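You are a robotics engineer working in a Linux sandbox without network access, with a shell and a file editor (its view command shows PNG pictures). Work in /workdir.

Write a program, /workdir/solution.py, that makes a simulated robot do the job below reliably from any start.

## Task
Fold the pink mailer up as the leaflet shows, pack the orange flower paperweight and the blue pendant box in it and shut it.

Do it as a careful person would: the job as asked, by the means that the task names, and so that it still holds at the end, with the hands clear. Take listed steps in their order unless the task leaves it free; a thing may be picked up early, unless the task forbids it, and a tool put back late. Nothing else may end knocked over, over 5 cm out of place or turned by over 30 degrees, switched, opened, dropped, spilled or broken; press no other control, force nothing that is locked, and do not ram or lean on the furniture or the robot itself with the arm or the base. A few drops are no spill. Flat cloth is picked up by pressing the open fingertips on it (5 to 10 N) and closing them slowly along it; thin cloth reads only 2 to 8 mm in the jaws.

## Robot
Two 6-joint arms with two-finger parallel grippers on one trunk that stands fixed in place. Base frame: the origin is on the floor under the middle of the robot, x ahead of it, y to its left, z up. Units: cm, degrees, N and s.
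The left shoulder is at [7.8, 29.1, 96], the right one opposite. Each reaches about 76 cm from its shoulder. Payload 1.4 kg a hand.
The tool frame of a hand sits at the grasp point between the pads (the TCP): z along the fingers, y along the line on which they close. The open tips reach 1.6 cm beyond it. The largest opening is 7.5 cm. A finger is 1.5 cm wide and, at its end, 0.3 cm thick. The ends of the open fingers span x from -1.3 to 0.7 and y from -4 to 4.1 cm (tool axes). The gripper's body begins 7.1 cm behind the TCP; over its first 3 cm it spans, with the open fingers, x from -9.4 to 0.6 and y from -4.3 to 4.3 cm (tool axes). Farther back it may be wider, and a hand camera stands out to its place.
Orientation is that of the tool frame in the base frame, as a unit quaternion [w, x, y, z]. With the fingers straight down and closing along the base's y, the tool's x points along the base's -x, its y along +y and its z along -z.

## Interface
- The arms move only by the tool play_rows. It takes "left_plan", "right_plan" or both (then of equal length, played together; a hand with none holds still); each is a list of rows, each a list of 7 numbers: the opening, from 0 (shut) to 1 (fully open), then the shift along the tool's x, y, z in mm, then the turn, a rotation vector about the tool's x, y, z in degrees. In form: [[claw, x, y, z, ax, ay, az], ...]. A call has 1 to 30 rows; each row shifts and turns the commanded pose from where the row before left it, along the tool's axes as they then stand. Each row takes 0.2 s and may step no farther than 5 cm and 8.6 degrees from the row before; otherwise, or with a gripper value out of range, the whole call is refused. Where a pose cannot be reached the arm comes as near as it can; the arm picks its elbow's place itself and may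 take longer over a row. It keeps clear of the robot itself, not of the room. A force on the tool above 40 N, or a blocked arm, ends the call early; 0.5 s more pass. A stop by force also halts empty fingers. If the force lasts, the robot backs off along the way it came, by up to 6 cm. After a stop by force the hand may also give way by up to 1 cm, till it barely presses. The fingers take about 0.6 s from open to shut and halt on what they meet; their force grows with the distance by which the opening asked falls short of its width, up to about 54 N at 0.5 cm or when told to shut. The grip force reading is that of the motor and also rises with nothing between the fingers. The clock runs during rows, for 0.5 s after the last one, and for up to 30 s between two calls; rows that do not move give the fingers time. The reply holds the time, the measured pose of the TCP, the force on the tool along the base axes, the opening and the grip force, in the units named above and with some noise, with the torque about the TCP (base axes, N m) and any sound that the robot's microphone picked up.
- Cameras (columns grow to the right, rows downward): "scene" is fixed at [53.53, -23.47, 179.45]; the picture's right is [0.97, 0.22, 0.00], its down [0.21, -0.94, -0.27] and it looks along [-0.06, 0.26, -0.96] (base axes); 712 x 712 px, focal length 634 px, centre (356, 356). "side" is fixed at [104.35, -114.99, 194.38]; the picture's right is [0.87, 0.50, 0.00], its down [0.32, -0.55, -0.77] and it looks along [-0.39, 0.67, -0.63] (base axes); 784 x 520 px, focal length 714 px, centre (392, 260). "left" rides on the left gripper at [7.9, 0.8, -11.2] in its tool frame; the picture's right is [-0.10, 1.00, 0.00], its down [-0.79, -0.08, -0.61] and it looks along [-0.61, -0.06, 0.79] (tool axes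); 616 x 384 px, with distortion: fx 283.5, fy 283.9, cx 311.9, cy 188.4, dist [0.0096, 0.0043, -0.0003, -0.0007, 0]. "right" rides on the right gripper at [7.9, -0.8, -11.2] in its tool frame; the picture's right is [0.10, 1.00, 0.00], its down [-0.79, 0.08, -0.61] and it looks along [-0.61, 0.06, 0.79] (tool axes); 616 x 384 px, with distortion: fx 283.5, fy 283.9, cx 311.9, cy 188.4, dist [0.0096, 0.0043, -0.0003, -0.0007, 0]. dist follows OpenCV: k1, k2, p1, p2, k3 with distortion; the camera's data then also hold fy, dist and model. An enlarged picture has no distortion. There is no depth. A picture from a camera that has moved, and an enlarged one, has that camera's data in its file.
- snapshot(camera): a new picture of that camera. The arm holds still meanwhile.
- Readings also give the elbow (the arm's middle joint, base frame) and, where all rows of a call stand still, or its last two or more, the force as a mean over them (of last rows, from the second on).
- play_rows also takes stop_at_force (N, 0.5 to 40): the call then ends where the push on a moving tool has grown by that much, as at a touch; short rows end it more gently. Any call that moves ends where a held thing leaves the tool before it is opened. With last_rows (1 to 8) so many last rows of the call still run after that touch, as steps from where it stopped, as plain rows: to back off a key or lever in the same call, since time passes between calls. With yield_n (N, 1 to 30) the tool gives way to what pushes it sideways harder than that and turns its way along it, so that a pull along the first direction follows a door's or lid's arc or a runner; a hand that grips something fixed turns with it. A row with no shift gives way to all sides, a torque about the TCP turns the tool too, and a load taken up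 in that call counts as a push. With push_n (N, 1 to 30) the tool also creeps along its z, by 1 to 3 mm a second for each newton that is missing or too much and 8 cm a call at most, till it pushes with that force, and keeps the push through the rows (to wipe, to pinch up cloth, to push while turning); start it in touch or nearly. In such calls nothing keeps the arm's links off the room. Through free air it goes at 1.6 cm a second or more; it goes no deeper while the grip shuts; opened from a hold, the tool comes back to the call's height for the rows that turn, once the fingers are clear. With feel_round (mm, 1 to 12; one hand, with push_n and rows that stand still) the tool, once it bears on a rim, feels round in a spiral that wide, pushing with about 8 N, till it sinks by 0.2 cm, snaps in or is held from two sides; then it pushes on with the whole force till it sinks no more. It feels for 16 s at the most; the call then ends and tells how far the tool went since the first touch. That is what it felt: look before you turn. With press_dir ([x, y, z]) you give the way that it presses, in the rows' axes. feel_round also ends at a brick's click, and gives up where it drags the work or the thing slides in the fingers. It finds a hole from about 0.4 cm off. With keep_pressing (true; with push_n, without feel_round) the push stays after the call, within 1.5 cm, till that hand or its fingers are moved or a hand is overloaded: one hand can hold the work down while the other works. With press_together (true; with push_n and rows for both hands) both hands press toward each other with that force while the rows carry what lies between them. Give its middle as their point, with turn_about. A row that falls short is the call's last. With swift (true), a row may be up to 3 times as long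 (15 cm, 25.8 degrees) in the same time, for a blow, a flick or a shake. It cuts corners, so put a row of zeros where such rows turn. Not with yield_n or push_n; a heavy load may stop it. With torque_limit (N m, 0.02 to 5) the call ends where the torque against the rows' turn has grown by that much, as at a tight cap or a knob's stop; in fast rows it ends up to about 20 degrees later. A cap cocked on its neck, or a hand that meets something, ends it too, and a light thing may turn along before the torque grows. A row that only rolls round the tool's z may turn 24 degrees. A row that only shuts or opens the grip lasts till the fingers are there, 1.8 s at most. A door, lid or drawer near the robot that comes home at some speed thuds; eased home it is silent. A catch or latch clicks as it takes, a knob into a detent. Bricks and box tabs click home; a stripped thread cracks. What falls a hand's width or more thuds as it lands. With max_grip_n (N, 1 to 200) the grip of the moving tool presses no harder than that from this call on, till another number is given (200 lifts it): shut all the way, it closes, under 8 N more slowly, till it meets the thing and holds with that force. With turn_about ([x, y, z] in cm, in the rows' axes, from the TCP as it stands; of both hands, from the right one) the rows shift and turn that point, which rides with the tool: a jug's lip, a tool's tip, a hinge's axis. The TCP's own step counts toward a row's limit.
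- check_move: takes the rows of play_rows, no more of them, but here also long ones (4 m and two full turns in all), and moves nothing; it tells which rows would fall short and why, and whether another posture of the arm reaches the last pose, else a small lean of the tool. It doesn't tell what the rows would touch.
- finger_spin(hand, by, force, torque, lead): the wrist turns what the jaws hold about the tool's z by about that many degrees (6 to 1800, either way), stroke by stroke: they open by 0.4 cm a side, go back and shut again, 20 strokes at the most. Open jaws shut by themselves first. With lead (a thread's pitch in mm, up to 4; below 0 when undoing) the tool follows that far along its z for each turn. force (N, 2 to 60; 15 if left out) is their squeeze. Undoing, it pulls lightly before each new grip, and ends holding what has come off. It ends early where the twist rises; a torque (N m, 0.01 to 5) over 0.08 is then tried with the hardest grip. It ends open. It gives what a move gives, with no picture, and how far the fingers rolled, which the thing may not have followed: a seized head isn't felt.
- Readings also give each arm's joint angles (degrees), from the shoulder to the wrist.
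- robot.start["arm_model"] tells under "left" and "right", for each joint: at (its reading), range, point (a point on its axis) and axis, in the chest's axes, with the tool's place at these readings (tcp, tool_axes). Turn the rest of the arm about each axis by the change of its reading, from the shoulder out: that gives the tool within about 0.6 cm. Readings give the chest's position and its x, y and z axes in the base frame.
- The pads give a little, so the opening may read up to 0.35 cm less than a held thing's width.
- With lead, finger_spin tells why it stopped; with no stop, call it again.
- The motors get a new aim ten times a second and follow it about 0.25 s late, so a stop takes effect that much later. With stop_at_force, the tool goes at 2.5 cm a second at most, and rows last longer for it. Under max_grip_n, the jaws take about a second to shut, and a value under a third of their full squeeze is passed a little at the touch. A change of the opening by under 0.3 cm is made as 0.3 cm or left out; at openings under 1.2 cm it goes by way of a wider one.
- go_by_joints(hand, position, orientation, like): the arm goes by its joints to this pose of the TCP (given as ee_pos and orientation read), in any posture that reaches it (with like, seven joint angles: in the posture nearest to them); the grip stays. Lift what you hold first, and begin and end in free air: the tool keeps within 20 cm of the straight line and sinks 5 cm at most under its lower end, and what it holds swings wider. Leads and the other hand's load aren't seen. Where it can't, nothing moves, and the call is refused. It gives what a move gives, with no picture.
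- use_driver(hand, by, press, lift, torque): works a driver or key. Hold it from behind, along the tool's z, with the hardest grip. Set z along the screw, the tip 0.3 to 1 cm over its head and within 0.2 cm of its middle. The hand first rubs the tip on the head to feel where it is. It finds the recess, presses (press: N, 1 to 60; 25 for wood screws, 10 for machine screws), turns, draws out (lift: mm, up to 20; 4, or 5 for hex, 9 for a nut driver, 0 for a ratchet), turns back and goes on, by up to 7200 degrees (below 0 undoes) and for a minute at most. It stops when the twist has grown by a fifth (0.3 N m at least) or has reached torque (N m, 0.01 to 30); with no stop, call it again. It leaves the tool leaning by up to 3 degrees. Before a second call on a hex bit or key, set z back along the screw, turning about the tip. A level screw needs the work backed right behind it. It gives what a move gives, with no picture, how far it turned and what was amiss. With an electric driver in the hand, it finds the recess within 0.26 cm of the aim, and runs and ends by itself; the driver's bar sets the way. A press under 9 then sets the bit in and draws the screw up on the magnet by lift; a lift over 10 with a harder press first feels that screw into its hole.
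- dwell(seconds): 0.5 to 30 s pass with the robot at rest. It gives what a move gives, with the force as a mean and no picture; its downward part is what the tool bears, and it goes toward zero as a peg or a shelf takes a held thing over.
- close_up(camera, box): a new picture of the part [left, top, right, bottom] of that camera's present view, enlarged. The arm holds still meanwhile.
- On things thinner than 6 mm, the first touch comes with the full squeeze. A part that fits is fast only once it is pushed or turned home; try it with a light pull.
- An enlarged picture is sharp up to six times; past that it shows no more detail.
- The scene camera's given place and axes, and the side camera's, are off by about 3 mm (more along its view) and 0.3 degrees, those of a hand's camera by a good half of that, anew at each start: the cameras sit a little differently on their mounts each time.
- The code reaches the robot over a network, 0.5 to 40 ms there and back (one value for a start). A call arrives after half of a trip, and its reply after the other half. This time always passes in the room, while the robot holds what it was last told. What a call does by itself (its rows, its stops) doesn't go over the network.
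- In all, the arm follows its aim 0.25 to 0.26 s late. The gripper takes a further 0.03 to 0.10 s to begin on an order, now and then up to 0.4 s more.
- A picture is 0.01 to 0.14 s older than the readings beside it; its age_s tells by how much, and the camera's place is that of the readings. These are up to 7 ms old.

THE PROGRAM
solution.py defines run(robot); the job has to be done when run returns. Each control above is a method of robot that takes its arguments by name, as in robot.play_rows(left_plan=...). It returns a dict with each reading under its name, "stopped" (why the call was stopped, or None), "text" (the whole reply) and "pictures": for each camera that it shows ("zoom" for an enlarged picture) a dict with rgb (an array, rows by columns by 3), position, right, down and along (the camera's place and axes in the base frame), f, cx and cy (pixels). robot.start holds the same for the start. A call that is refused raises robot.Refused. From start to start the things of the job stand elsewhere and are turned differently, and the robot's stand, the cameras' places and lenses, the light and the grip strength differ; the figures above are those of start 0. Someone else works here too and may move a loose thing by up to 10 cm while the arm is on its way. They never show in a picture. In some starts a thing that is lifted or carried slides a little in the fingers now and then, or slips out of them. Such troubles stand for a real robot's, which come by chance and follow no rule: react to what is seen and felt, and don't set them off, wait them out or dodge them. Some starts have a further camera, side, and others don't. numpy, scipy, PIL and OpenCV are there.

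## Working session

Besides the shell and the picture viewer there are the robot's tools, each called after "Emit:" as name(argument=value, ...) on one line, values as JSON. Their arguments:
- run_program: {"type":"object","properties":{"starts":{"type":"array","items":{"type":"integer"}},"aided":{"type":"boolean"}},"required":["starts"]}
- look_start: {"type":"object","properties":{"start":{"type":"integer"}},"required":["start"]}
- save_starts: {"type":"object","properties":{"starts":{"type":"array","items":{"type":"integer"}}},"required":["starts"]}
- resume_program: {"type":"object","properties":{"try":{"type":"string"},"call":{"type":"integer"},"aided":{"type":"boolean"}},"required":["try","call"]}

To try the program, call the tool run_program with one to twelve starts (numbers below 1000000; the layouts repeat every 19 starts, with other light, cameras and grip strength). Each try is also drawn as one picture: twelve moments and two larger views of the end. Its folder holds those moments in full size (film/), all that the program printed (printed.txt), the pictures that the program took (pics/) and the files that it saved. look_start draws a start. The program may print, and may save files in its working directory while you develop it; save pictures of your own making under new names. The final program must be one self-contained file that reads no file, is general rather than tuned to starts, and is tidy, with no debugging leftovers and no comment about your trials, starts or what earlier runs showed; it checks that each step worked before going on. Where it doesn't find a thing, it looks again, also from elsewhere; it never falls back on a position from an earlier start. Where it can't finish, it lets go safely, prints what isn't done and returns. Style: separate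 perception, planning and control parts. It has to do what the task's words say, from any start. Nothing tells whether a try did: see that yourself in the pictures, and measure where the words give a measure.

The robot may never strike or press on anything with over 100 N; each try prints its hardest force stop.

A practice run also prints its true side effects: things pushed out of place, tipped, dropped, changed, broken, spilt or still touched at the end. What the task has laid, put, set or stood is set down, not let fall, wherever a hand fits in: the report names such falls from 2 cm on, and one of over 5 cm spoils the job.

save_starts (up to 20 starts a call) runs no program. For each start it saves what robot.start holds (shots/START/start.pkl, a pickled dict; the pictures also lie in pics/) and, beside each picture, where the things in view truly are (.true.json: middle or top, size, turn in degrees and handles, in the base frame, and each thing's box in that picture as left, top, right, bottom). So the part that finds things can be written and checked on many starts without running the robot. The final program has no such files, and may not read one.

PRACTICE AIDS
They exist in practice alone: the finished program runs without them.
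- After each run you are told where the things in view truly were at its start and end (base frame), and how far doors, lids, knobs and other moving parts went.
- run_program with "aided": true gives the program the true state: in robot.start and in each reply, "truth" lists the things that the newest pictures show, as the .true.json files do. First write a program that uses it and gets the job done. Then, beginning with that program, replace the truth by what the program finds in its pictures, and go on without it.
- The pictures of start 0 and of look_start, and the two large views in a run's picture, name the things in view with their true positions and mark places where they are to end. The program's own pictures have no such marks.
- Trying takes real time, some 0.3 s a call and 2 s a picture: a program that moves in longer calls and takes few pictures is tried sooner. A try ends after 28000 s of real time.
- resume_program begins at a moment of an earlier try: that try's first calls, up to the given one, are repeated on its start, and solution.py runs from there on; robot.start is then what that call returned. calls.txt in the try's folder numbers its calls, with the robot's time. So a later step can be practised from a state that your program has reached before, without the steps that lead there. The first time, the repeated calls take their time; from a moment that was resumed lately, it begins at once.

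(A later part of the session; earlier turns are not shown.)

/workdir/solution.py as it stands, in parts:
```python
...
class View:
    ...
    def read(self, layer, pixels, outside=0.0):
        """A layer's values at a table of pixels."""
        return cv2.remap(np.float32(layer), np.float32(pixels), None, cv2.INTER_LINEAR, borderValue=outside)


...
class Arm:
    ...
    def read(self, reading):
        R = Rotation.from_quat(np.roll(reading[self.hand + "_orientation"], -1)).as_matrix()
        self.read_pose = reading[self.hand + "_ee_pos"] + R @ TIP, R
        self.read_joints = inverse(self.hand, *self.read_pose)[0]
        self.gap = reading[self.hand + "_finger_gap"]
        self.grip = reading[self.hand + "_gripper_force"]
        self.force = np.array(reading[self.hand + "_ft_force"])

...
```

View /workdir/pics/ends115.png

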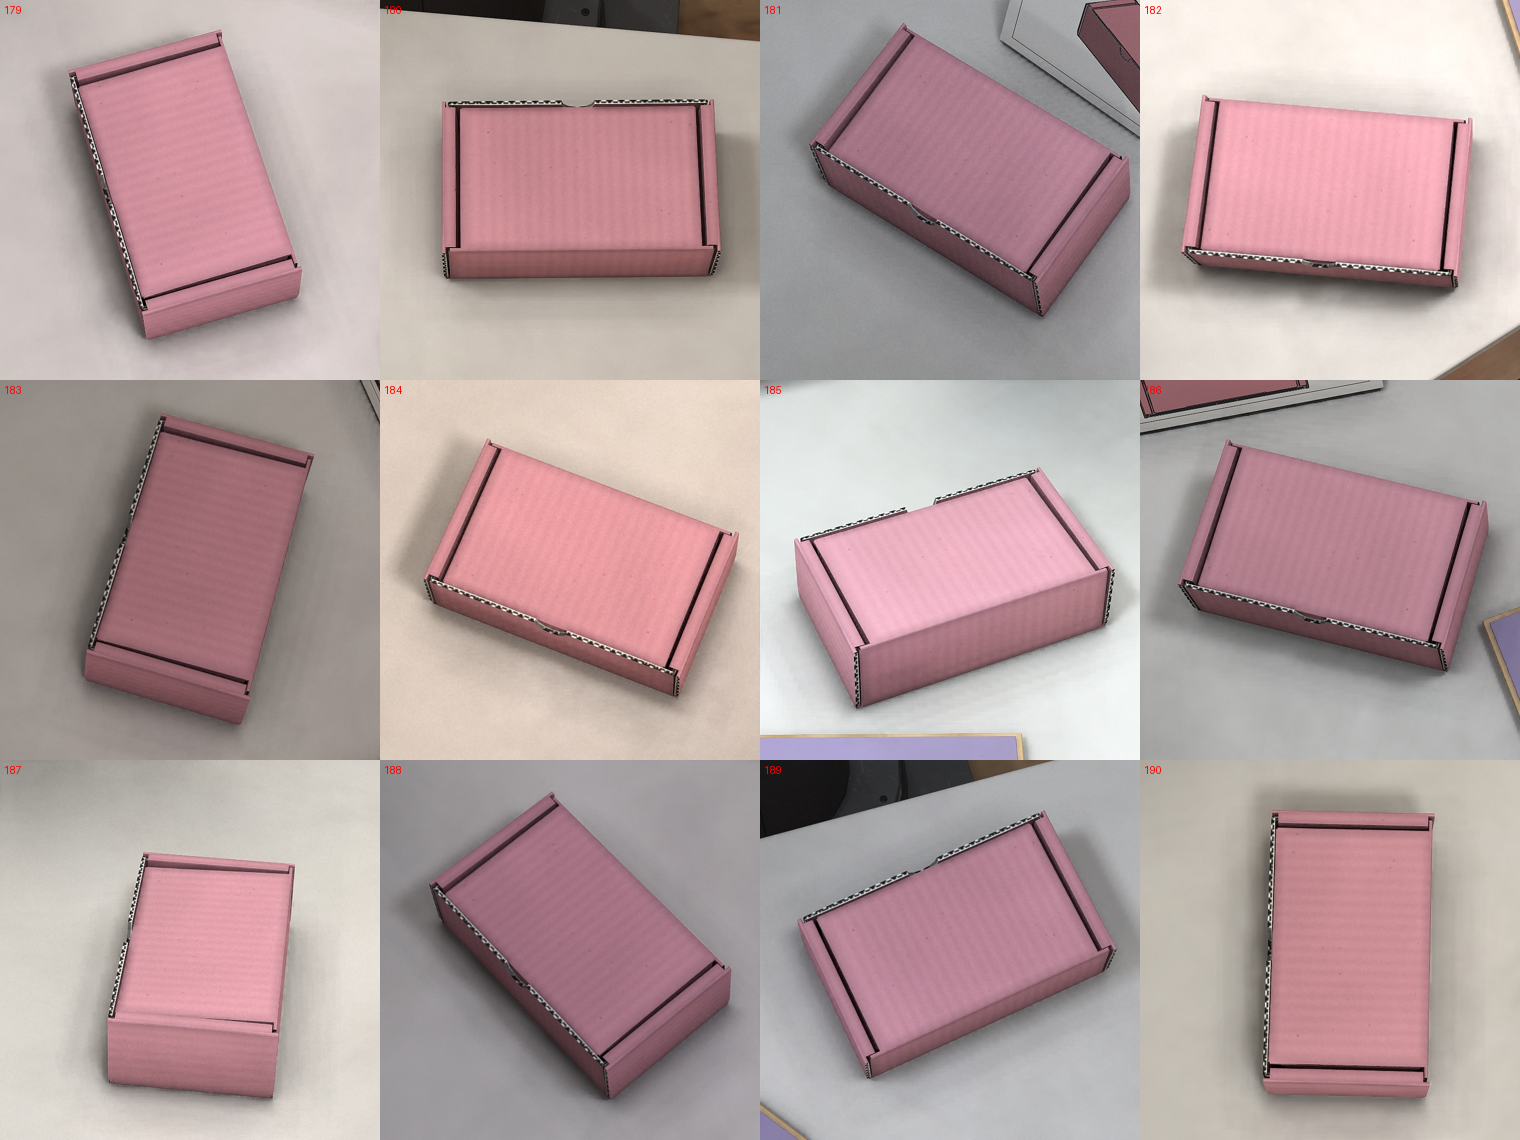

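View /workdir/runs/115_start182/film.png

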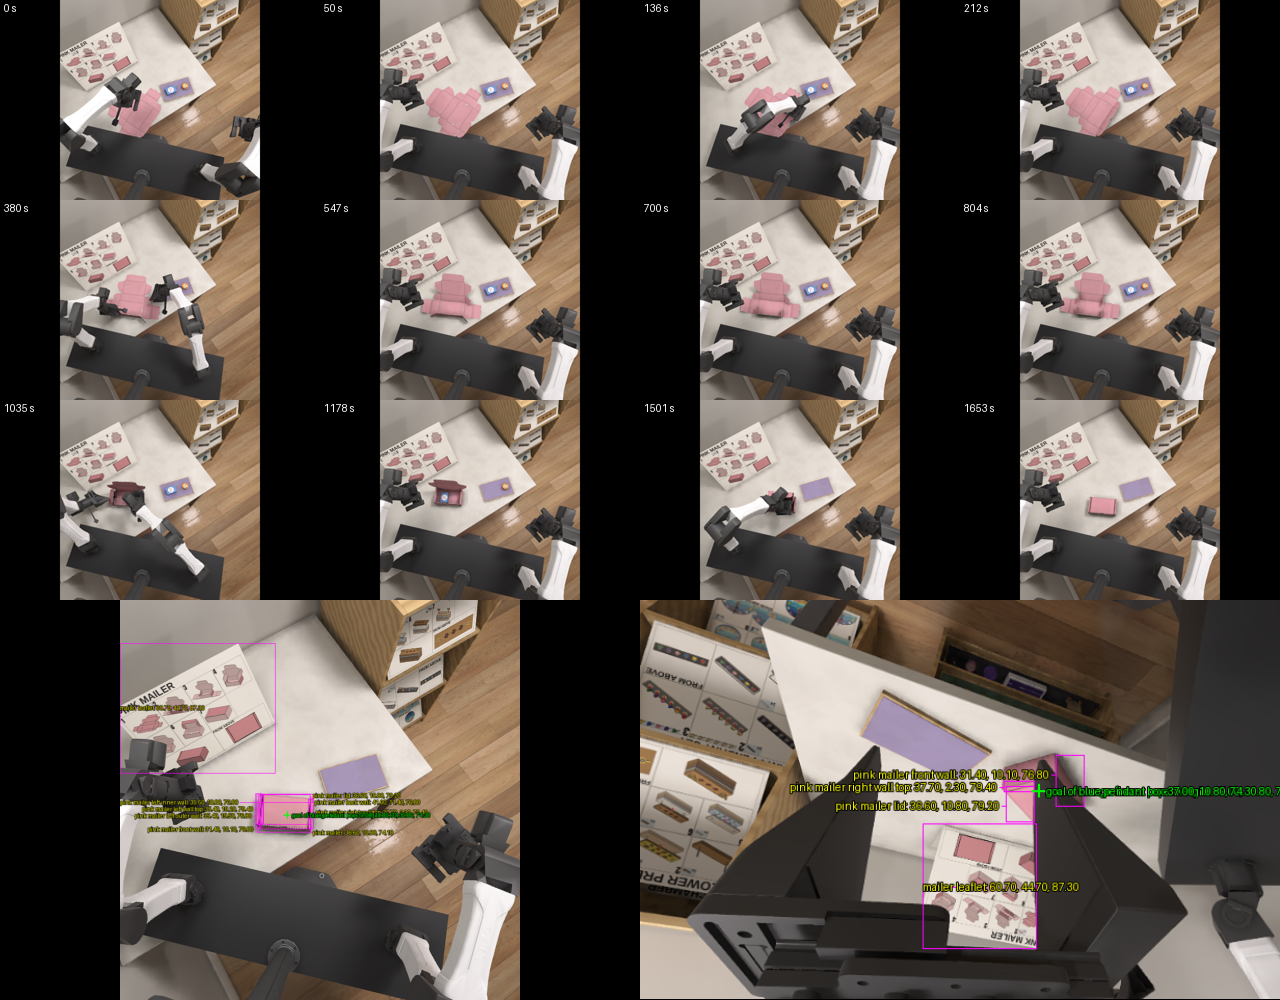

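```bash
cd /workdir && ls -l solution.py && F=$(find /workdir -name 'final_115.py.txt' | head -1) && echo $F && cmp solution.py "$F" && echo identical && python3 -c "import ast;ast.parse(open('solution.py').read());print('parses')" && grep -nE "truth|open\(|pickle|imwrite|\.save\(" solution.py | head
```

```text
-rw-r--r-- 1 agent agent 152794 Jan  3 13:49 solution.py
/workdir/final_115.py.txt
identical
parses
```

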